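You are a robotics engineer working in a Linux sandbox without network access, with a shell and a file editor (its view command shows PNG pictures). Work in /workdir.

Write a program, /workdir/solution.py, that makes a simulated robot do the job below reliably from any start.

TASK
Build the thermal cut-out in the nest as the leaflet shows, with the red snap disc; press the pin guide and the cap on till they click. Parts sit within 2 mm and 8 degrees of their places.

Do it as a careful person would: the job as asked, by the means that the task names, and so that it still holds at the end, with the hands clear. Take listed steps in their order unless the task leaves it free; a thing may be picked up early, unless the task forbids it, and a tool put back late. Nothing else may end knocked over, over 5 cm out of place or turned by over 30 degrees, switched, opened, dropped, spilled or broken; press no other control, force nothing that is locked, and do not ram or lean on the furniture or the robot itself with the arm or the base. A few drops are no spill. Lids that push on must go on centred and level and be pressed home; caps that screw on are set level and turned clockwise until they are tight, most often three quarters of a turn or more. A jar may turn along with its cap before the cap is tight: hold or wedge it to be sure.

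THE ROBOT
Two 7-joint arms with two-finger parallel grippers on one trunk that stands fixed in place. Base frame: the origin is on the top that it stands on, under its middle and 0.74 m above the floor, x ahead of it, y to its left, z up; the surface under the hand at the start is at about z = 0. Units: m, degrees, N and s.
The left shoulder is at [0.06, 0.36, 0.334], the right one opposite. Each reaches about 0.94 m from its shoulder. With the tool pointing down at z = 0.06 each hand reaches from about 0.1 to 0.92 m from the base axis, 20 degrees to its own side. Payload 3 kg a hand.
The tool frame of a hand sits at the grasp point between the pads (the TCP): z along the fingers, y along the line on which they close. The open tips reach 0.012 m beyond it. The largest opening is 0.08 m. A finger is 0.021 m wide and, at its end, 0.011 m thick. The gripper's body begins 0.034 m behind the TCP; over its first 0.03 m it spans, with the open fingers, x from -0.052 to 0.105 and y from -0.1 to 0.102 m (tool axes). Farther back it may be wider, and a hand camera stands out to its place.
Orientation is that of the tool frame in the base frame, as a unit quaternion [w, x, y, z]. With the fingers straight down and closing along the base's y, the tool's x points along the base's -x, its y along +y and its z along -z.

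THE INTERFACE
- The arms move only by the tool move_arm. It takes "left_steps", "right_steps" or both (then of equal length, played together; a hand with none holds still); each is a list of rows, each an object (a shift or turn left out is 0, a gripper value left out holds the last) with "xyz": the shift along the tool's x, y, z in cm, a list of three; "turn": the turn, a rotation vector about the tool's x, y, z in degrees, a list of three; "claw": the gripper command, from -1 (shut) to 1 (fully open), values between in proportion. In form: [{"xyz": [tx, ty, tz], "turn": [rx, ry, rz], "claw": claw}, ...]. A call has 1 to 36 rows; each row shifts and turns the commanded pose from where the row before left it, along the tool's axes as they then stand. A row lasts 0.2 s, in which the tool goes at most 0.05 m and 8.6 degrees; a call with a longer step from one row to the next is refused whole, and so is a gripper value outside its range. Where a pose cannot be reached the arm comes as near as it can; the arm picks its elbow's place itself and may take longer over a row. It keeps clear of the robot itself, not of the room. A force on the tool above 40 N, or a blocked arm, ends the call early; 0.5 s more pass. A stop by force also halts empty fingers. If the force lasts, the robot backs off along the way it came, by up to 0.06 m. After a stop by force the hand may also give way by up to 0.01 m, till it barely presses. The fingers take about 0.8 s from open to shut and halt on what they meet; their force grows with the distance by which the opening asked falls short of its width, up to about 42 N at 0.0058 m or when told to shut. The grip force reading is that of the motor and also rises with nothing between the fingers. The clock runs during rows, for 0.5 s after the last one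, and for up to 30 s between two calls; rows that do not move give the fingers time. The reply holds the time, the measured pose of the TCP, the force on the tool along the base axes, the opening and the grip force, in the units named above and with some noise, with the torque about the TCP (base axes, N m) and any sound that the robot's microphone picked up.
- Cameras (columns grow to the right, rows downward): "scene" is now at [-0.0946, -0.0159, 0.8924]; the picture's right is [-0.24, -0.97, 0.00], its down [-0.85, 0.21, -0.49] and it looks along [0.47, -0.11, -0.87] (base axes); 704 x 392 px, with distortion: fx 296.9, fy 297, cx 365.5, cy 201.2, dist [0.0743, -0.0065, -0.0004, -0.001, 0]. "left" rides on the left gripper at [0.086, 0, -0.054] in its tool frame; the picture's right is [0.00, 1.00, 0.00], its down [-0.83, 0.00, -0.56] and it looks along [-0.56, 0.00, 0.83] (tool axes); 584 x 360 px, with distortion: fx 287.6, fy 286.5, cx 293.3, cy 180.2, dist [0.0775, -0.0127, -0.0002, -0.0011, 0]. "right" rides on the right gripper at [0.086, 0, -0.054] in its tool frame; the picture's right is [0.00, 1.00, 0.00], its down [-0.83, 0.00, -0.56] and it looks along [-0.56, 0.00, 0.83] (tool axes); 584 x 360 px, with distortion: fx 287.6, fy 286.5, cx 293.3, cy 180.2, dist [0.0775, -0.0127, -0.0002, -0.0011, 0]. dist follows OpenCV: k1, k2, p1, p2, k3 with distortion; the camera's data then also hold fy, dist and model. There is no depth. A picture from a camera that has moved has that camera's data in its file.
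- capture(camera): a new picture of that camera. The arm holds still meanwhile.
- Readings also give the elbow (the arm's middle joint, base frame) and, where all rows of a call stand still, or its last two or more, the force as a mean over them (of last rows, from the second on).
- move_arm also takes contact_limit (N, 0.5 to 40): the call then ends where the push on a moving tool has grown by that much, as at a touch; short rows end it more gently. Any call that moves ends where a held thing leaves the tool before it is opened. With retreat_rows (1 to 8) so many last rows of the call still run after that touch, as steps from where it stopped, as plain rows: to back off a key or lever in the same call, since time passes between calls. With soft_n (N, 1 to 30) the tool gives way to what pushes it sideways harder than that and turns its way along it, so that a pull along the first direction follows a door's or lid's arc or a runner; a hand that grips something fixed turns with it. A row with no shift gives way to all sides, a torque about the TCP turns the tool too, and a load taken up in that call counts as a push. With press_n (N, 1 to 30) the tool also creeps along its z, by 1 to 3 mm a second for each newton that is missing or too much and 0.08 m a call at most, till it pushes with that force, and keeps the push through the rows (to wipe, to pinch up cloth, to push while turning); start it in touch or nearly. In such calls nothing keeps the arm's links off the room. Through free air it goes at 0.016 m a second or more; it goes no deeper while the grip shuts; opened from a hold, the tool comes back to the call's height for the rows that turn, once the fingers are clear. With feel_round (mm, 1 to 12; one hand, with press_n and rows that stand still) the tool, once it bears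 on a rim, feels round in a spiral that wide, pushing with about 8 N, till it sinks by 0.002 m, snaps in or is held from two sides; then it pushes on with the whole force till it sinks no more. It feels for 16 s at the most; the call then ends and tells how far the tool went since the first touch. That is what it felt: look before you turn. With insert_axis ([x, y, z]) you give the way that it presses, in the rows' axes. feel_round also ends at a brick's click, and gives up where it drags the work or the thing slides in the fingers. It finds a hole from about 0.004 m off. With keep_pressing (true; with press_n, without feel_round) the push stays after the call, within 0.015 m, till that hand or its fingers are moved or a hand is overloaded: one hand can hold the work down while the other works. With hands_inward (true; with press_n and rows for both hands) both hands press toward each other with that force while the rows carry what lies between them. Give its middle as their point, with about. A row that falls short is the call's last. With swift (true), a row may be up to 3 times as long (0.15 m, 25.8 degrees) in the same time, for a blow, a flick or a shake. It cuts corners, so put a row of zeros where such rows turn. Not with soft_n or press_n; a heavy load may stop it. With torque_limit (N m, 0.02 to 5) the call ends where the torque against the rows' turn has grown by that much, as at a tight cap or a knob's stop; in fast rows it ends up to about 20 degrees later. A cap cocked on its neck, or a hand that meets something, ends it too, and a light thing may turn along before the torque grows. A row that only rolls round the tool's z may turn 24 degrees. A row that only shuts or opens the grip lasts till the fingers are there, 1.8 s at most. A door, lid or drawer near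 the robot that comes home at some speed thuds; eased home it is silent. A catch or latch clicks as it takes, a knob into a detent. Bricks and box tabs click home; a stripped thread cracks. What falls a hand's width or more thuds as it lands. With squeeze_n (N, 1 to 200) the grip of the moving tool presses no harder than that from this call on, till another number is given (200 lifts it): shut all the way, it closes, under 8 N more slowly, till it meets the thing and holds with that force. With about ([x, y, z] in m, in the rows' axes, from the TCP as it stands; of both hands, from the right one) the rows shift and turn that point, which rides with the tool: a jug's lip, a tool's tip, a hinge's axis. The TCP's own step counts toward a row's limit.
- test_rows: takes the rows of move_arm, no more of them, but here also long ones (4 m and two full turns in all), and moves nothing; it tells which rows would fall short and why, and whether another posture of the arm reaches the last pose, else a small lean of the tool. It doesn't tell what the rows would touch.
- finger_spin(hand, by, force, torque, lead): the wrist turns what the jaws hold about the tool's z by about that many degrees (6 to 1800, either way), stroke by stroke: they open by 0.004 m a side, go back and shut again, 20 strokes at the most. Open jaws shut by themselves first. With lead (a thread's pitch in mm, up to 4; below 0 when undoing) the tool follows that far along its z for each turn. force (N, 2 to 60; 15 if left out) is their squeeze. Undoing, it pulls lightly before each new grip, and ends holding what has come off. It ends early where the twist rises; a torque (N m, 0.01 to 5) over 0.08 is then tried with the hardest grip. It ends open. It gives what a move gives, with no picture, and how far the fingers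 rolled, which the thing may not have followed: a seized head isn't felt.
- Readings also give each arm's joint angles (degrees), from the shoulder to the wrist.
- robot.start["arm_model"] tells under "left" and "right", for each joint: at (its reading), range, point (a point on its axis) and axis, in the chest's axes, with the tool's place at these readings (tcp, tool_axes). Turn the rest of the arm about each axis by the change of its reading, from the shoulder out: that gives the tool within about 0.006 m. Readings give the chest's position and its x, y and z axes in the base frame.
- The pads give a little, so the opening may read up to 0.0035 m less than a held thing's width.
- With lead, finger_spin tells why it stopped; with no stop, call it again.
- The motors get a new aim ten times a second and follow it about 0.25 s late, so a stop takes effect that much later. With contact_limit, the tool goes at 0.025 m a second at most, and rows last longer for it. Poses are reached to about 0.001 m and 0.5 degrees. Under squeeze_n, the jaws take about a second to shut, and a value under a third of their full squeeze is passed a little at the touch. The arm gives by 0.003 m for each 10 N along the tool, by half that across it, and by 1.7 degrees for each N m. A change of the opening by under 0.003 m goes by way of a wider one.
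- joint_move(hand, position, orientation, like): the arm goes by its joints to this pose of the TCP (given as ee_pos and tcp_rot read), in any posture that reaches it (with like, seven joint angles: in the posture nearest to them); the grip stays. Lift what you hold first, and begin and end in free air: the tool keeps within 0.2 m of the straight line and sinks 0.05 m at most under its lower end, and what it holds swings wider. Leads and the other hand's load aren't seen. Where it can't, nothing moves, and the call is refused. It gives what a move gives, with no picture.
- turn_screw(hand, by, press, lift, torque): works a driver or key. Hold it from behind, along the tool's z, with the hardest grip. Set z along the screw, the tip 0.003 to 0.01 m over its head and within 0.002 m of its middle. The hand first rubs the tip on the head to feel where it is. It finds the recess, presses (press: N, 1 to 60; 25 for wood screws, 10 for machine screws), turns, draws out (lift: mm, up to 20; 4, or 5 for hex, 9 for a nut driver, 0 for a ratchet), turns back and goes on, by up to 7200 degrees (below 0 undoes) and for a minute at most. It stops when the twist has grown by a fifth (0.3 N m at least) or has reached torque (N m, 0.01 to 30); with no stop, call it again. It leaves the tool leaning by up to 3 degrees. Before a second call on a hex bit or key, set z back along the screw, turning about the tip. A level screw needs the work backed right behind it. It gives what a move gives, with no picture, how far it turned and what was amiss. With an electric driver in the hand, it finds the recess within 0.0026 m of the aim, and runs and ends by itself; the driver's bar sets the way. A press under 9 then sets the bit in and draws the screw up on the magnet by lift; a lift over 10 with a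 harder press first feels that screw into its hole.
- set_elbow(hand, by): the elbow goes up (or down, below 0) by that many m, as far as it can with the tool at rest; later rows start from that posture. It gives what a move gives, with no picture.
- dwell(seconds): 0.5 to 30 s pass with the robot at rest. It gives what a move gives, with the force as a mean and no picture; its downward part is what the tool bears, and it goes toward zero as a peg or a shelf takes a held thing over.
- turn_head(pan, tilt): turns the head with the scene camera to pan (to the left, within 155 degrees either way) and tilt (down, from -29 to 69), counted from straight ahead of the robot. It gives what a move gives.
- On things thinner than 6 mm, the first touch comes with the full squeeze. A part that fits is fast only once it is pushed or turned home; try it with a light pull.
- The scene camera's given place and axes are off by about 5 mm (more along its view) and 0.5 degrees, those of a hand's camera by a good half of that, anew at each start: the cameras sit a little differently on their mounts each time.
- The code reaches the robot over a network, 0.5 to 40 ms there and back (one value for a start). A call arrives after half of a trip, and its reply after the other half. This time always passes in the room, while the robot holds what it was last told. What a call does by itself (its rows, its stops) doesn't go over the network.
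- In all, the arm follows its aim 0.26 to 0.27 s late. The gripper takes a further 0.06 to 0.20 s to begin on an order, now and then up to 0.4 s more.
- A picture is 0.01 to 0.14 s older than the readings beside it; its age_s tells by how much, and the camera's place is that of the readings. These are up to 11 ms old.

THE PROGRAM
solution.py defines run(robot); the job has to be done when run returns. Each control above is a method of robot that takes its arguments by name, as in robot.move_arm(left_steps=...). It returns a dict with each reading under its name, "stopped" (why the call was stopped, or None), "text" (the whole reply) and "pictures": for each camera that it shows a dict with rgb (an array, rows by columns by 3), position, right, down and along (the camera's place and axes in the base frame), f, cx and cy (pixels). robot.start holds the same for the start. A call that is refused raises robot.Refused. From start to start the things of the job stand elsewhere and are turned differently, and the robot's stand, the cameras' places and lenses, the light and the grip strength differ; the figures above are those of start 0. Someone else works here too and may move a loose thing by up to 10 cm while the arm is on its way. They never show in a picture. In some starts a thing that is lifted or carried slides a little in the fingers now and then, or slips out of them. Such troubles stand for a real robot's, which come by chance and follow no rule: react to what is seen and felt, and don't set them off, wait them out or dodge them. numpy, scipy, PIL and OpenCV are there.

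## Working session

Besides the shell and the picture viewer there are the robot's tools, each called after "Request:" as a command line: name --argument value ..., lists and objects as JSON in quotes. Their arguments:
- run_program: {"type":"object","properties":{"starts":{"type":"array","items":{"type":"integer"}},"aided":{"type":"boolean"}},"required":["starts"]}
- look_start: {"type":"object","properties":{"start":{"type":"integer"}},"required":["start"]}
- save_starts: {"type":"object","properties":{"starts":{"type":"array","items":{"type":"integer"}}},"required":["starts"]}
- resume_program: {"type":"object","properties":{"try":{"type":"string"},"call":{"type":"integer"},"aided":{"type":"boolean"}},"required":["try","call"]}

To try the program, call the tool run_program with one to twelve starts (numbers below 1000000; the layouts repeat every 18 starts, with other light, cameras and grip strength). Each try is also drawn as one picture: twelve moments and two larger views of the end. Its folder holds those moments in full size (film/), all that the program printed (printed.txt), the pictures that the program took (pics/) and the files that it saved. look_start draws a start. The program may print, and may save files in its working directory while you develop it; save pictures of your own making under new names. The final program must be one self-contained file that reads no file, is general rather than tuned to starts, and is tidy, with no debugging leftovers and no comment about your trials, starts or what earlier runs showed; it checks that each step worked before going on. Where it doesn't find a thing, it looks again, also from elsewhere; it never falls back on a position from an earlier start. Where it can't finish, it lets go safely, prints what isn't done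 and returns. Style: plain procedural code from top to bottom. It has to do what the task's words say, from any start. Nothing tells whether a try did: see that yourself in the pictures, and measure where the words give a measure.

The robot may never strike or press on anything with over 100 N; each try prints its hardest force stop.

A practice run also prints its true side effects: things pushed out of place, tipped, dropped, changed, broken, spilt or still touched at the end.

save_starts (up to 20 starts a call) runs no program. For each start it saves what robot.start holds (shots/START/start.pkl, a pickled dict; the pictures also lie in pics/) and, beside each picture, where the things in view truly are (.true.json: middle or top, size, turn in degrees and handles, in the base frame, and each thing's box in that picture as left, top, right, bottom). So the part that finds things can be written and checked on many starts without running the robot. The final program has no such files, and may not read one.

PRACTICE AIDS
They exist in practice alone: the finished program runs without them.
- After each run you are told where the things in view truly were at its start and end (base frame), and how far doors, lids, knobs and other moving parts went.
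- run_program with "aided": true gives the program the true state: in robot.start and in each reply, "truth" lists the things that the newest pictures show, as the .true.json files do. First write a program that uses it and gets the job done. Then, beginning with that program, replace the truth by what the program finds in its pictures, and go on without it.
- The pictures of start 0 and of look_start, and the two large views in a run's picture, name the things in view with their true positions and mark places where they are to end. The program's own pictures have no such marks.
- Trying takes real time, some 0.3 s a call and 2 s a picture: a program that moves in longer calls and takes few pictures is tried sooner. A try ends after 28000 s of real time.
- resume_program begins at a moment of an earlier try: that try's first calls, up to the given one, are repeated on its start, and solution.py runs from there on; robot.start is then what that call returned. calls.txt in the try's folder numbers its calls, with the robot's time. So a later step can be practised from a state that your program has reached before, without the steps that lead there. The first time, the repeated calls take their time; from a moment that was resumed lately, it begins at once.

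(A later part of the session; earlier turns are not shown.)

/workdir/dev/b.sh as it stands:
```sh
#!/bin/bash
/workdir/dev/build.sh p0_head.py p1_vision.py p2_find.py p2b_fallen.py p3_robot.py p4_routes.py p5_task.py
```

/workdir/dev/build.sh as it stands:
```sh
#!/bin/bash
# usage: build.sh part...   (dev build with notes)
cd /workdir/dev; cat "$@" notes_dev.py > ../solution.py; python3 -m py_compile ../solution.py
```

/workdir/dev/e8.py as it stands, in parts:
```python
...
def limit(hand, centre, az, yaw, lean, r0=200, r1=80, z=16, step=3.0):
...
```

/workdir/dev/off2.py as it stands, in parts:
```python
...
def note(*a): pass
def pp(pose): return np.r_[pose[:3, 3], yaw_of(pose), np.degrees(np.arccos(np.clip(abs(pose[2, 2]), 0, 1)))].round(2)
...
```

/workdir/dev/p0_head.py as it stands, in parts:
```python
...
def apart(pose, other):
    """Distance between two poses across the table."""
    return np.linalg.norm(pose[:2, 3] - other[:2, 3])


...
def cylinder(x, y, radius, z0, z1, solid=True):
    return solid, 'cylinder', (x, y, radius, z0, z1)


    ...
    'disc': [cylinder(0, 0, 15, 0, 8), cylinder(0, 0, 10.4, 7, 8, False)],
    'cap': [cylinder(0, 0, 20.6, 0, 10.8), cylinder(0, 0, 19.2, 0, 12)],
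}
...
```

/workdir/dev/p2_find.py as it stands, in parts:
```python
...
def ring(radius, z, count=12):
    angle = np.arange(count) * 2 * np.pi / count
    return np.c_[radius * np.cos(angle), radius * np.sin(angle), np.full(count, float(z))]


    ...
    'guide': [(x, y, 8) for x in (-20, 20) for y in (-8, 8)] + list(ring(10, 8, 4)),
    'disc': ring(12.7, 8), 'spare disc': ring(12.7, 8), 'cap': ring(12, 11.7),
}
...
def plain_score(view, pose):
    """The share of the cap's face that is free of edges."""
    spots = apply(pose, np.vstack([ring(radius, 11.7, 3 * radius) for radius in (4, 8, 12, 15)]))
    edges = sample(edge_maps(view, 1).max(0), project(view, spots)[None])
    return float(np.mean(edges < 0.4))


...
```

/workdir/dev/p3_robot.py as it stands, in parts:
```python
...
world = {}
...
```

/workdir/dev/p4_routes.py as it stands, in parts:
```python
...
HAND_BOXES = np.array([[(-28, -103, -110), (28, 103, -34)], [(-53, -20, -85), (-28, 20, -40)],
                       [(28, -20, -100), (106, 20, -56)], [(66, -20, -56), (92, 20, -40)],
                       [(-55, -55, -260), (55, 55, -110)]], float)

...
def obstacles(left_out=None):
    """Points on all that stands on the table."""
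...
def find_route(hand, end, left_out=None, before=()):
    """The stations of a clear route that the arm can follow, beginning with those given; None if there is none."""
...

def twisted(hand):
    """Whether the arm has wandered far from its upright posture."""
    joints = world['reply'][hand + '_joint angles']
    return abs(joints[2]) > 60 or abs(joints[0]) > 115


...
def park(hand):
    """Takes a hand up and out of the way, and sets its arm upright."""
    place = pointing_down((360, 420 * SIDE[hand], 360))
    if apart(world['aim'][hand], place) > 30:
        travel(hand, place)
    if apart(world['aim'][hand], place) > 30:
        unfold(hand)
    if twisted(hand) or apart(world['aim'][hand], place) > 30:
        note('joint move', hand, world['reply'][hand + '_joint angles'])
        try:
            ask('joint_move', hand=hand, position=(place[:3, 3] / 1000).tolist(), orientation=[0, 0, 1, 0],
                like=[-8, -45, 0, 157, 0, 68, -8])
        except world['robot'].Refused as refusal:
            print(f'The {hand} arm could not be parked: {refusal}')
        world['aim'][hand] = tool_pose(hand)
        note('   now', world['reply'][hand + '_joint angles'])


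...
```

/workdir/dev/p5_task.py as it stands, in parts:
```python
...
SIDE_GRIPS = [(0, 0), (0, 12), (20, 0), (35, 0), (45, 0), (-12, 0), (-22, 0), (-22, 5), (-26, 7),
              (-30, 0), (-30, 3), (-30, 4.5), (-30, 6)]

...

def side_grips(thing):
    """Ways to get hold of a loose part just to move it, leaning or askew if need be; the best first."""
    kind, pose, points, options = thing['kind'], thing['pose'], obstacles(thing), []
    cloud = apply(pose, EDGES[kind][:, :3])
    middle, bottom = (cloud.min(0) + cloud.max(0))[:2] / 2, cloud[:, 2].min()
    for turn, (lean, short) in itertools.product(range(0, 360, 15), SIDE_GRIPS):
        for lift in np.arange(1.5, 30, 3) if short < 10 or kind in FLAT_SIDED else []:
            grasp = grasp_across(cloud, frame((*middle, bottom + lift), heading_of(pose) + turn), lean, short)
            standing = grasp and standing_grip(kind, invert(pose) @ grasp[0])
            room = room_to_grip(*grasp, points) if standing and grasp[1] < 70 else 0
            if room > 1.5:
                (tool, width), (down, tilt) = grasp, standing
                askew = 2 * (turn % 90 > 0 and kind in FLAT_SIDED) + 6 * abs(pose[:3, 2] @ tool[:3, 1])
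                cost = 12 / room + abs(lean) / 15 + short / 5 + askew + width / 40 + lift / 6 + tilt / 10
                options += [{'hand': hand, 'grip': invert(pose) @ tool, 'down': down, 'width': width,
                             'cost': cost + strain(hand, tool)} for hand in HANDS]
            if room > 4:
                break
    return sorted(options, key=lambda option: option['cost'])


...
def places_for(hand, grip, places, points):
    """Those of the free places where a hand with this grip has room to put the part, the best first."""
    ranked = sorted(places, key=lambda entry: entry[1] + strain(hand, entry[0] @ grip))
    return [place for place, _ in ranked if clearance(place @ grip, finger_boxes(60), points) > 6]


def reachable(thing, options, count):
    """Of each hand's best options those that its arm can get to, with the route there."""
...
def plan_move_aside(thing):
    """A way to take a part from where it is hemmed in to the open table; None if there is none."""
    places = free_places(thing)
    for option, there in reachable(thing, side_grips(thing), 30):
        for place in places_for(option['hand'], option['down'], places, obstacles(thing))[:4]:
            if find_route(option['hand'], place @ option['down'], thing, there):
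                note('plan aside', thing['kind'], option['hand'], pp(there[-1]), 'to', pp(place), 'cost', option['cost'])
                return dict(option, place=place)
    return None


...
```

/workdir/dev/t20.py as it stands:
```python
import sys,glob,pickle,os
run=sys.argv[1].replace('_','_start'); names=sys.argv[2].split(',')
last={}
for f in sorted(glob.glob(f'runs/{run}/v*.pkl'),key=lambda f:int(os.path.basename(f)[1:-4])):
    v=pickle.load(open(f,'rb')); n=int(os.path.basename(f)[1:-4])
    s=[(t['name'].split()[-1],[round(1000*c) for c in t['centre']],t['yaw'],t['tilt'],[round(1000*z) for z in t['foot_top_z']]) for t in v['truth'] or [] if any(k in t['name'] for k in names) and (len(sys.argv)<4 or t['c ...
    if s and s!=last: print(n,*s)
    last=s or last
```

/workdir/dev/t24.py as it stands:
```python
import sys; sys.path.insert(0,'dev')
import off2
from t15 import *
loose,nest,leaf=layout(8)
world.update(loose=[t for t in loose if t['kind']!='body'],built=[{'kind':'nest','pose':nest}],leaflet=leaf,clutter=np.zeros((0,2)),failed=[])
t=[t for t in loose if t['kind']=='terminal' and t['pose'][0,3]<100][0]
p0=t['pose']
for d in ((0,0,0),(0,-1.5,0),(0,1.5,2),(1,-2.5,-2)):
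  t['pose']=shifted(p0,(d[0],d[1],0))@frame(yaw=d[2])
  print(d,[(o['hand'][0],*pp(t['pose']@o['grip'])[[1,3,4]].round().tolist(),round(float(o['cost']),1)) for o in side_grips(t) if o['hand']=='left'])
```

```bash
cd /workdir; python3 - <<'E'
def sub(f,a,b):
    s=open('dev/'+f).read(); assert s.count(a)==1,(f,a,s.count(a)); open('dev/'+f,'w').write(s.replace(a,b))
sub('p0_head.py',"cylinder(0, 0, 20.6, 0, 10.8), cylinder(0, 0, 19.2, 0, 12)","cylinder(0, 0, 20.6, 0, 10.9), cylinder(0, 0, 19.2, 0, 12.1)")
sub('p2_find.py',"'cap': ring(12, 11.7)","'cap': ring(12, 12.1)")
sub('p2_find.py',"ring(radius, 11.7, 3 * radius)","ring(radius, 12.1, 3 * radius)")
sub('p5_task.py','''def side_grips(thing):
    """Ways to get hold of a loose part just to move it, leaning or askew if need be; the best first."""''','''def side_grips(thing, turns):
    """Ways to get hold of a loose part just to move it, with one of these turns and leaning if need be; the best first."""''')
sub('p5_task.py',"itertools.product(range(0, 360, 15), SIDE_GRIPS)","itertools.product(turns, SIDE_GRIPS)")
sub('p5_task.py','''    for option, there in reachable(thing, side_grips(thing), 30):
        for place in places_for(option['hand'], option['down'], places, obstacles(thing))[:4]:
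            if find_route(option['hand'], place @ option['down'], thing, there):
                note('plan aside', thing['kind'], option['hand'], pp(there[-1]), 'to', pp(place), 'cost', option['cost'])
                return dict(option, place=place)
''','''    for turns in (range(0, 360, 15), [turn for turn in range(0, 360, 5) if turn % 15]):
        for option, there in reachable(thing, side_grips(thing, turns), 30):
            for place in places_for(option['hand'], option['down'], places, obstacles(thing))[:4]:
                if find_route(option['hand'], place @ option['down'], thing, there):
                    note('plan aside', thing['kind'], option['hand'], pp(there[-1]), 'to', pp(place), 'cost', option['cost'])
                    return dict(option, place=place)
''')
sub('p4_routes.py','''def twisted(hand):
    """Whether the arm has wandered far from its upright posture."""
    joints = world['reply'][hand + '_joint angles']
    return abs(joints[2]) > 60 or abs(joints[0]) > 115''','''def twisted(hand, limit=60):
    """Whether the arm has wandered from its upright posture, its elbow swung out by more than the limit."""
    joints = world['reply'][hand + '_joint angles']
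    return abs(joints[2]) > limit or abs(joints[0]) > 115''')
sub('p4_routes.py',"    if twisted(hand) or apart(world['aim'][hand], place) > 30:","    if twisted(hand, 20) or apart(world['aim'][hand], place) > 30:")
E
sed -i 's/for o in side_grips(t) if/for o in side_grips(t,range(0,360,5)) if/' dev/t24.py; time python3 dev/t24.py; grep -h "plan aside terminal\|test" runs/031_start116/log.txt | cut -c1-260 | tail -60
```

```text
(0, 0, 0) [('l', -234.0, -82.0, 30.0, 5.4), ('l', -232.0, -77.0, 30.0, 6.9), ('l', -235.0, -87.0, 30.0, 11.1)]
(0, -1.5, 0) [('l', -235.0, -87.0, 30.0, 11.3)]
(0, 1.5, 2) [('l', -232.0, -80.0, 30.0, 5.0), ('l', -231.0, -75.0, 30.0, 6.8), ('l', -234.0, -85.0, 30.0, 8.4), ('l', -232.0, -85.0, 30.0, 9.1), ('l', -231.0, -85.0, 30.0, 10.2)]
(1, -2.5, -2) []
[454 296s 578w]    test left [  74.85 -195.27  130.    -96.27    0.  ] row 2 (row 2: the arm would meet the other arm; short by 0.026 m and 12.0 degrees; no clear posture reaches the last pose from here; it does with the tool turned by [-12.0, -9.0, 0.0] degre
[472 313s 594w]    test left [  67.7  -233.31   16.98  -81.35   30.  ] row 3 (row 3: the arm would meet the robot's body; short by 0.048 m and 0.0 degrees; no clear posture reaches the last pose from here; it does with the tool turned by [-2.0, 13.0, -8.0] deg
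[474 313s 595w]    test left [ 168.54 -166.48   22.98 -146.35   30.  ] row 3, 4 (row 3: the arm would meet the robot's body; short by 0.024 m and 0.0 degrees; another posture of the arm reaches the last pose)
[475 313s 595w]    test left [ 168.54 -166.48   22.98 -146.35   30.  ] row 3, 4 (row 3: the arm would meet the robot's body; short by 0.024 m and 0.0 degrees; another posture of the arm reaches the last pose)
[476 313s 595w]    test left [ 168.54 -166.48   22.98 -146.35   30.  ] row 3, 4 (row 3: the arm would meet the robot's body; short by 0.024 m and 0.0 degrees; another posture of the arm reaches the last pose)
[477 313s 596w]    test left [ 168.54 -166.48   22.98 -146.35   30.  ] row 3, 4 (row 3: the arm would meet the robot's body; short by 0.024 m and 0.0 degrees; another posture of the arm reaches the last pose)
[478 313s 596w]    test left [ 168.54 -166.48   22.98 -146.35   30.  ] row 3, 4 (row 3: the arm would meet the robot's body; short by 0.024 m and 0.0 degrees; another posture of the arm reaches the last pose)
[479 313s 597w]    test left [ 168.54 -166.48   22.98 -146.35   30.  ] row 3, 4, 5 (row 3: the arm would meet the robot's body; short by 0.024 m and 0.0 degrees; another posture of the arm reaches the last pose)
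[480 313s 598w]    test left [ 168.54 -166.48   22.98 -146.35   30.  ] row 3, 4 (row 3: the arm would meet the robot's body; short by 0.024 m and 0.0 degrees; another posture of the arm reaches the last pose)
[481 313s 599w]    test left [ 168.54 -166.48   22.98 -146.35   30.  ] row 3, 4, 5, 6 (row 3: the arm would meet the robot's body; short by 0.024 m and 0.0 degrees; another posture of the arm reaches the last pose)
[482 313s 600w]    test left [ 168.54 -166.48   22.98 -146.35   30.  ] row 3, 4, 5, 6, 7, 8 (row 3: the arm would meet the robot's body; short by 0.024 m and 0.0 degrees; another posture of the arm reaches the last pose)
[483 313s 602w]    test left [ 168.54 -166.48   22.98 -146.35   30.  ] row 3, 4, 5, 6, 7 (row 3: the arm would meet the robot's body; short by 0.024 m and 0.0 degrees; another posture of the arm reaches the last pose)
[484 313s 603w]    test left [ 168.54 -166.48   22.98 -146.35   30.  ] row 3, 4, 5, 6, 7 (row 3: the arm would meet the robot's body; short by 0.024 m and 0.0 degrees; another posture of the arm reaches the last pose)
[485 313s 604w]    test left [ 248.54 -146.48   22.98 -146.35   30.  ] row 3, 4 (row 3: the arm would meet the robot's body; short by 0.024 m and 0.0 degrees; another posture of the arm reaches the last pose)
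[486 313s 604w]    test left [ 248.54 -146.48   22.98 -146.35   30.  ] row 3, 4 (row 3: the arm would meet the robot's body; short by 0.024 m and 0.0 degrees; another posture of the arm reaches the last pose)
[487 313s 605w]    test left [ 248.54 -146.48   22.98 -146.35   30.  ] row 3, 4 (row 3: the arm would meet the robot's body; short by 0.024 m and 0.0 degrees; another posture of the arm reaches the last pose)
[488 313s 605w]    test left [ 248.54 -146.48   22.98 -146.35   30.  ] row 3, 4 (row 3: the arm would meet the robot's body; short by 0.024 m and 0.0 degrees; another posture of the arm reaches the last pose)
[489 313s 606w]    test left [ 248.54 -146.48   22.98 -146.35   30.  ] row 3, 4 (row 3: the arm would meet the robot's body; short by 0.024 m and 0.0 degrees; another posture of the arm reaches the last pose)
[490 313s 607w]    test left [ 248.54 -146.48   22.98 -146.35   30.  ] row 3, 4, 5 (row 3: the arm would meet the robot's body; short by 0.024 m and 0.0 degrees; another posture of the arm reaches the last pose)
[491 313s 608w]    test left [ 248.54 -146.48   22.98 -146.35   30.  ] row 3, 4 (row 3: the arm would meet the robot's body; short by 0.024 m and 0.0 degrees; another posture of the arm reaches the last pose)
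[492 313s 609w]    test left [ 248.54 -146.48   22.98 -146.35   30.  ] row 3, 4, 5 (row 3: the arm would meet the robot's body; short by 0.024 m and 0.0 degrees; another posture of the arm reaches the last pose)
[493 313s 611w]    test left [ 248.54 -146.48   22.98 -146.35   30.  ] row 3, 4, 5, 6, 7 (row 3: the arm would meet the robot's body; short by 0.024 m and 0.0 degrees; another posture of the arm reaches the last pose)
[494 313s 612w]    test left [ 248.54 -146.48   22.98 -146.35   30.  ] row 3, 4, 5, 6 (row 3: the arm would meet the robot's body; short by 0.024 m and 0.0 degrees; another posture of the arm reaches the last pose)
[495 313s 614w]    test left [ 248.54 -146.48   22.98 -146.35   30.  ] row 3, 4, 5 (row 3: the arm would meet the robot's body; short by 0.024 m and 0.0 degrees; another posture of the arm reaches the last pose)
[496 313s 615w]    test left [ 168.17 -174.28   22.98  163.65   30.  ] row 3, 4 (row 3: the arm would meet the robot's body; short by 0.024 m and 0.0 degrees; another posture of the arm reaches the last pose)
[497 313s 615w]    test left [ 168.17 -174.28   22.98  163.65   30.  ] row 3, 4 (row 3: the arm would meet the robot's body; short by 0.024 m and 0.0 degrees; another posture of the arm reaches the last pose)
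[498 313s 616w]    test left [ 168.17 -174.28   22.98  163.65   30.  ] row 3, 4 (row 3: the arm would meet the robot's body; short by 0.024 m and 0.0 degrees; another posture of the arm reaches the last pose)
[499 313s 617w]    test left [ 168.17 -174.28   22.98  163.65   30.  ] row 3, 4 (row 3: the arm would meet the robot's body; short by 0.024 m and 0.0 degrees; another posture of the arm reaches the last pose)
[500 313s 618w]    test left [ 168.17 -174.28   22.98  163.65   30.  ] row 3, 4 (row 3: the arm would meet the robot's body; short by 0.024 m and 0.0 degrees; another posture of the arm reaches the last pose)
[501 313s 620w]    test left [ 168.17 -174.28   22.98  163.65   30.  ] row 3, 4, 5, 6 (row 3: the arm would meet the robot's body; short by 0.024 m and 0.0 degrees; another posture of the arm reaches the last pose)
[502 313s 621w]    test left [ 168.17 -174.28   22.98  163.65   30.  ] row 3, 4 (row 3: the arm would meet the robot's body; short by 0.024 m and 0.0 degrees; another posture of the arm reaches the last pose)
[503 313s 622w]    test left [ 168.17 -174.28   22.98  163.65   30.  ] row 3, 4, 5, 6 (row 3: the arm would meet the robot's body; short by 0.024 m and 0.0 degrees; another posture of the arm reaches the last pose)
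[504 313s 625w]    test left [ 168.17 -174.28   22.98  163.65   30.  ] row 3, 4, 5, 6, 7, 8 (row 3: the arm would meet the robot's body; short by 0.024 m and 0.0 degrees; another posture of the arm reaches the last pose)
[505 313s 628w]    test left [ 168.17 -174.28   22.98  163.65   30.  ] row 3, 4, 5, 6, 7 (row 3: the arm would meet the robot's body; short by 0.024 m and 0.0 degrees; another posture of the arm reaches the last pose)
[506 313s 630w]    test left [ 168.17 -174.28   22.98  163.65   30.  ] row 3, 4, 5, 6, 7 (row 3: the arm would meet the robot's body; short by 0.024 m and 0.0 degrees; another posture of the arm reaches the last pose)
[507 313s 631w]    test left [ 248.17 -154.28   22.98  163.65   30.  ] row 3, 4 (row 3: the arm would meet the robot's body; short by 0.024 m and 0.0 degrees; another posture of the arm reaches the last pose)
[508 313s 631w]    test left [ 248.17 -154.28   22.98  163.65   30.  ] row 3, 4 (row 3: the arm would meet the robot's body; short by 0.024 m and 0.0 degrees; another posture of the arm reaches the last pose)
[509 313s 632w]    test left [ 248.17 -154.28   22.98  163.65   30.  ] row 3, 4 (row 3: the arm would meet the robot's body; short by 0.024 m and 0.0 degrees; another posture of the arm reaches the last pose)
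[510 313s 632w]    test left [ 248.17 -154.28   22.98  163.65   30.  ] row 3, 4 (row 3: the arm would meet the robot's body; short by 0.024 m and 0.0 degrees; another posture of the arm reaches the last pose)
[511 313s 633w]    test left [ 248.17 -154.28   22.98  163.65   30.  ] row 3, 4 (row 3: the arm would meet the robot's body; short by 0.024 m and 0.0 degrees; another posture of the arm reaches the last pose)
[512 313s 634w]    test left [ 248.17 -154.28   22.98  163.65   30.  ] row 3, 4, 5, 6 (row 3: the arm would meet the robot's body; short by 0.024 m and 0.0 degrees; another posture of the arm reaches the last pose)
[513 313s 635w]    test left [ 248.17 -154.28   22.98  163.65   30.  ] row 3, 4 (row 3: the arm would meet the robot's body; short by 0.024 m and 0.0 degrees; another posture of the arm reaches the last pose)
[514 313s 637w]    test left [ 248.17 -154.28   22.98  163.65   30.  ] row 3, 4, 5 (row 3: the arm would meet the robot's body; short by 0.024 m and 0.0 degrees; another posture of the arm reaches the last pose)
[515 313s 639w]    test left [ 248.17 -154.28   22.98  163.65   30.  ] row 3, 4, 5, 6, 7 (row 3: the arm would meet the robot's body; short by 0.024 m and 0.0 degrees; another posture of the arm reaches the last pose)
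[516 313s 642w]    test left [ 248.17 -154.28   22.98  163.65   30.  ] row 3, 4, 5, 6, 7 (row 3: the arm would meet the robot's body; short by 0.024 m and 0.0 degrees; another posture of the arm reaches the last pose)
[517 313s 643w]    test left [ 248.17 -154.28   22.98  163.65   30.  ] row 3, 4, 5 (row 3: the arm would meet the robot's body; short by 0.024 m and 0.0 degrees; another posture of the arm reaches the last pose)
[519 313s 644w] plan aside terminal left [  72.65 -233.45   22.98  -96.35   30.  ] to [ 160.   -169.99    0.   -131.35    0.  ] cost 11.06
[521 319s 644w]    test left [  69.52 -245.22  130.    -96.35    0.  ] row 2 (row 2: the arm would meet the robot's body; short by 0.06 m and 29.0 degrees; no clear posture reaches the last pose from here)
[522 319s 645w]    test left [  75.04 -195.53  130.    -96.35    0.  ] row 2 (row 2: the arm would meet the other arm; short by 0.027 m and 12.0 degrees; no clear posture reaches the last pose from here; it does with the tool turned by [-12.0, -9.0, 0.0] degre
[541 337s 665w]    test left [  67.6  -233.28   16.98  -81.21   30.  ] row 3 (row 3: the arm would meet the robot's body; short by 0.037 m and 0.0 degrees; another posture of the arm reaches the last pose)
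[542 337s 665w]    test left [  67.6  -233.28   16.98  -81.21   30.  ] row 4, 5 (row 4: the arm would meet the robot's body; short by 0.07 m and 0.0 degrees; another posture of the arm reaches the last pose)
[543 337s 666w]    test left [  67.6  -233.28   16.98  -81.21   30.  ] row 4 (row 4: the arm would meet the robot's body; short by 0.053 m and 0.0 degrees; another posture of the arm reaches the last pose)
[544 337s 666w]    test left [  67.6  -233.28   16.98  -81.21   30.  ] row 4 (row 4: the arm would meet the robot's body; short by 0.052 m and 0.0 degrees; another posture of the arm reaches the last pose)
[546 337s 666w]    test left [ 172.05 -170.24   16.98  178.79   30.  ] row 4 (row 4: the arm would meet the robot's body; short by 0.006 m and 0.0 degrees; another posture of the arm reaches the last pose)
[547 337s 667w]    test left [ 172.05 -170.24   16.98  178.79   30.  ] row 4 (row 4: the arm would meet the robot's body; short by 0.006 m and 0.0 degrees; another posture of the arm reaches the last pose)
[548 337s 667w]    test left [ 172.05 -170.24   16.98  178.79   30.  ] row 4 (row 4: the arm would meet the robot's body; short by 0.006 m and 0.0 degrees; another posture of the arm reaches the last pose)
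[549 337s 668w] plan aside terminal left [  67.6  -233.28   16.98  -81.21   30.  ] to [ 160.   -169.99    0.    178.79    0.  ] cost 5.74
[551 341s 669w]    test left [  69.45 -245.19  130.    -81.21    0.  ] row 2 (row 2: the arm would meet the robot's body; short by 0.058 m and 32.0 degrees; no clear posture reaches the last pose from here)
[552 341s 669w]    test left [  61.8  -195.78  130.    -81.21    0.  ] row 2 (row 2: the arm would meet the other arm; short by 0.026 m and 12.0 degrees; no clear posture reaches the last pose from here; it does with the tool turned by [-9.0, -12.0, 0.0] degre
[624 439s 752w] plan aside terminal left [ 159.86 -171.14   13.6   178.73    0.  ] to [ 160.   -149.99    0.   -131.27    0.  ] cost 1.32
real	0m6.285s
user	0m6.428s
sys	0m0.056s
```

```bash
cd /workdir; grep -v "   test\|settled" runs/031_start116/log.txt | awk -F'[][ ]' '$2>=330 && $2<=680' | cut -c1-200 | sed 's/  */ /g' | head -80; python3 dev/t20.py 031_116 terminal | head -40
```

```text
[330 256s 447w] held terminal opening 11.00 sag 0.00 0.46
[330 256s 447w] truth terminal [ 0.41 -0.41 0.37] tilt 0 yaw -0.57
[330 256s 447w] carrier [ 0.29 0.08 0. 0. 0. -0.28] 0.73
[332 261s 452w] lowered [0. 0.] [ 0.26 -0.39 -0.1 -0.22 0.09 -0.01] [0.0, 0.0, 0.0]
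[337 266s 457w] placed terminal [199.6 31.49 22. 92.38 0. ] [ 0.07 -0.17 0. 0. 0. 2.39] 0.66
[384 266s 508w] plan aside terminal left [ 72.48 -232.47 22.98 -94.92 30. ] to [ 160. -169.99 0. -129.92 0. ] cost 9.07
[391 277s 514w] seen terminal [ 69.37 -243.49 0. -81.39 0. ] moved 0.87 score 0.65 0.65
[396 281s 524w] hover terminal [ 69.39 -244.97 0. -81.27 0. ] [ 1.47 -0.21 0. 0. 0. 0.12] 0.64
[401 287s 528w] gripped terminal opening 0.00 [ 0.02 0.3 0.2 0. -0.06 0.03]
[402 289s 529w] not gripped terminal [ 0.01 0.21 0.2 0. -0.06 0.03]
[451 290s 576w] plan aside terminal left [ 72.51 -233.19 22.98 -96.27 30. ] to [ 160. -169.99 0. -131.27 0. ] cost 10.06
[458 299s 582w] seen terminal [ 69.41 -243.19 0. -81.81 0. ] moved 1.78 score 0.64 0.64
[463 304s 586w] hover terminal [ 69.52 -245.22 0. -81.35 0. ] [ 2.03 -0.19 0. 0. 0. 0.46] 0.62
[469 310s 591w] gripped terminal opening 0.10 [-0.05 0.28 0.35 -0.11 -0.05 0.31]
[470 312s 591w] not gripped terminal [ 0.08 0.27 0.39 -0.11 -0.05 0.31]
[519 313s 644w] plan aside terminal left [ 72.65 -233.45 22.98 -96.35 30. ] to [ 160. -169.99 0. -131.35 0. ] cost 11.06
[526 322s 649w] seen terminal [ 69.4 -243.36 0. -82.33 0. ] moved 1.86 score 0.63 0.63
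[531 327s 655w] hover terminal [ 69.45 -245.19 0. -81.21 0. ] [ 1.82 -0.2 0. 0. 0. 1.12] 0.62
[538 334s 660w] gripped terminal opening 0.10 [ 0.42 0.34 0.43 0.03 0.05 -0.26]
[539 336s 661w] not gripped terminal [ 0.42 0.34 0.43 0.03 0.05 -0.26]
[549 337s 668w] plan aside terminal left [ 67.6 -233.28 16.98 -81.21 30. ] to [ 160. -169.99 0. 178.79 0. ] cost 5.74
[556 345s 673w] seen terminal [ 69.41 -243.1 0. -81.79 0. ] moved 2.09 score 0.77 0.77
[561 349s 676w] hover terminal [ 69.48 -243.42 0. -81.38 0. ] [0.33 0.02 0. 0. 0. 0.4 ] 0.60
[566 356s 680w] gripped terminal opening 11.10 [ 0.2 0.41 0.67 0.18 -0.08 0.17]
[569 363s 687w] set down terminal [ 0.89 0.84 -0.19 0.28 -0.02 0.03]
[575 373s 694w] plan terminal left [ 147.2 -169.72 14.1 178.79 0. ] cost 0.94
[580 381s 702w] seen terminal [ 160.43 -170.79 0. 179.03 0. ] moved 0.91 score 0.74 0.74
[580 381s 702w] seen guide [ 96.14 -98.58 0. 28. 0. ] moved 2.01 score 0.79 0.79
[585 386s 708w] hover terminal [ 159.87 -171. 0. 178.81 0. ] [ 0.55 0.22 0. 0. 0. -0.22] 0.75
[591 393s 714w] not gripped terminal [ -0.07 0.36 -12.8 -0.12 -0.11 0.07]
[596 400s 720w] plan terminal left [ 147.07 -170.74 14.1 178.81 0. ] cost 1.94
[601 408s 727w] seen terminal [ 160.41 -170.85 0. 179.08 0. ] moved 0.56 score 0.78 0.78
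[601 408s 727w] seen guide [ 96.06 -98.6 0. 28. 0. ] moved 0.08 score 0.79 0.79
[606 413s 731w] hover terminal [ 159.86 -171.14 0. 178.73 0. ] [ 0.55 0.3 0. 0. 0. -0.35] 0.75
[616 426s 740w] not gripped terminal [-0.17 -0.65 -2.7 -0.23 -0.23 -0.01]
[619 428s 742w] unfold left [ 147. -170.5 33.4 178.74 0.26] [ 0. -0.]
[621 434s 746w] joint move left [3.9, 75.2, 88.9, 123.4, -78.0, 81.0, -55.1]
[622 439s 749w] now [-11.0, -46.6, -0.4, 155.1, -0.2, 71.4, -11.2]
[624 439s 752w] plan aside terminal left [ 159.86 -171.14 13.6 178.73 0. ] to [ 160. -149.99 0. -131.27 0. ] cost 1.32
[629 449s 757w] seen terminal [ 160.37 -170.9 0. 178.71 0. ] moved 0.57 score 0.78 0.78
[629 449s 757w] seen guide [ 96. -98.86 0. 28.06 0. ] moved 0.26 score 0.73 0.73
[634 453s 760w] hover terminal [ 159.89 -170.98 0. 179.26 0. ] [0.48 0.1 0. 0. 0. 0.56] 0.79
[643 463s 768w] gripped terminal opening 11.20 [ 0.11 0.41 0.3 -0.12 -0.34 -0.05]
[646 470s 774w] set down terminal [-0.01 1.07 0.3 0.26 -0.01 0.21]
[650 472s 776w] plan terminal left [ 151.56 -159.61 14.1 -131.27 0. ] cost 0.67
[655 476s 780w] seen terminal [ 161.41 -150.14 0. -131.3 0. ] moved 1.42 score 0.71 0.71
[655 476s 780w] seen guide [ 95.92 -98.6 0. 28.03 0. ] moved 0.27 score 0.66 0.66
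[660 481s 784w] hover terminal [ 161.3 -150.7 0. -131.52 0. ] [ 0.5 0.28 0. 0. 0. -0.22] 0.75
[664 486s 787w] gripped terminal opening 10.80 [-0.03 0.14 -0.1 -0.05 0.1 0.32]
[669 491s 791w] held terminal opening 10.80 sag 0.00 0.54
[669 491s 791w] truth terminal [-0.48 0.06 0.67] tilt 0 yaw 0.00
[669 491s 791w] carrier [ 0.51 0.29 0. 0. 0. -0.28] 0.64
[673 498s 797w] lowered [0. 0.] [ 0.83 -0.12 0.2 0.21 -0.1 -0.01] [0.5, 0.6, 0.0]
[678 504s 801w] placed terminal [199.67 -11.09 22. -89.42 0. ] [-0.7 0.03 0. 0. 0. 0.59] 0.67
[680 504s 802w] plan bridge left [ 268.84 -83.77 19.1 -172.67 0. ] cost 1.27
9 ('block', [69, -244, 7], -82.0, 0, [0, 15]) ('block', [318, -263, 7], 98.0, 0, [0, 15])
330 ('block', [69, -244, 7], -82.0, 0, [0, 15]) ('block', [200, 32, 47], 90.0, 0, [39, 54])
337 ('block', [69, -244, 7], -82.0, 0, [0, 15]) ('block', [199, 32, 29], 90.0, 0, [22, 37])
580 ('block', [160, -171, 7], 179.0, 0, [0, 15]) ('block', [199, 32, 29], 90.0, 0, [22, 37])
655 ('block', [161, -150, 7], -132.0, 0, [0, 15]) ('block', [199, 32, 29], 90.0, 0, [22, 37])
669 ('block', [201, -10, 47], -90.0, 0, [39, 54]) ('block', [199, 32, 29], 90.0, 0, [22, 37])
678 ('block', [200, -11, 29], -90.0, 0, [22, 37]) ('block', [199, 32, 29], 90.0, 0, [22, 37])
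716 ('block', [200, -11, 29], -90.0, 0, [22, 37]) ('block', [199, 33, 29], 90.0, 0, [22, 37])
761 ('block', [200, -11, 29], -89.0, 0, [22, 37]) ('block', [199, 33, 29], 90.0, 0, [22, 37])
898 ('block', [200, -11, 29], -90.0, 0, [22, 37]) ('block', [200, 33, 29], 90.0, 0, [22, 37])
```

```bash
cd /workdir; python3 - <<'E'
def sub(f,a,b):
    s=open('dev/'+f).read(); assert s.count(a)==1,(f,a,s.count(a)); open('dev/'+f,'w').write(s.replace(a,b))
sub('p4_routes.py',"""[(28, -20, -100), (106, 20, -56)], [(66, -20, -56), (92, 20, -40)],
                       [(-55, -55, -260), (55, 55, -110)]], float)""","""[(28, -20, -100), (106, 20, -56)], [(66, -20, -56), (86, 20, -41)],
                       [(86, -20, -56), (96, 20, -48)], [(-55, -55, -260), (55, 55, -110)]], float)""")
sub('p5_task.py',"(-30, 0), (-30, 3), (-30, 4.5), (-30, 6)]","(-30, 0), (-30, 3), (-30, 5), (-33, 1.5), (-33, 3), (-33, 4.5)]")
E
python3 dev/t24.py; grep -i "camera\|touch" runs/017_start0/log.txt | head -30
```

```text
(0, 0, 0) [('l', -236.0, -82.0, 33.0, 5.4), ('l', -233.0, -82.0, 30.0, 5.6), ('l', -235.0, -82.0, 33.0, 5.8), ('l', -233.0, -82.0, 33.0, 6.3), ('l', -235.0, -77.0, 33.0, 6.5), ('l', -233.0, -77.0, 33.0, 6.9), ('l', -235.0, -87.0, 30.0, 11.1)]
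(0, -1.5, 0) [('l', -236.0, -82.0, 33.0, 5.6), ('l', -235.0, -82.0, 33.0, 6.1), ('l', -235.0, -77.0, 33.0, 6.8), ('l', -235.0, -87.0, 30.0, 12.3)]
(0, 1.5, 2) [('l', -235.0, -80.0, 33.0, 4.7), ('l', -233.0, -80.0, 33.0, 5.0), ('l', -232.0, -80.0, 30.0, 5.1), ('l', -232.0, -80.0, 33.0, 5.4), ('l', -235.0, -75.0, 33.0, 6.1), ('l', -234.0, -70.0, 33.0, 6.3), ('l', -233.0, -75.0, 33.0, 6.4), ('l', -232.0, -75.0, 30.0, 6.6), ('l', -232.0, -75.0, 33.0, 6.7), ('l', -234.0, -85.0, 30.0, 8.4), ('l', -232.0, -85.0, 30.0, 9.4)]
(1, -2.5, -2) [('l', -236.0, -79.0, 33.0, 7.1), ('l', -237.0, -84.0, 33.0, 9.7), ('l', -236.0, -84.0, 33.0, 11.3)]
```

```bash
cd /workdir; dev/b.sh; grep -c . solution.py
```

```text
1367
```

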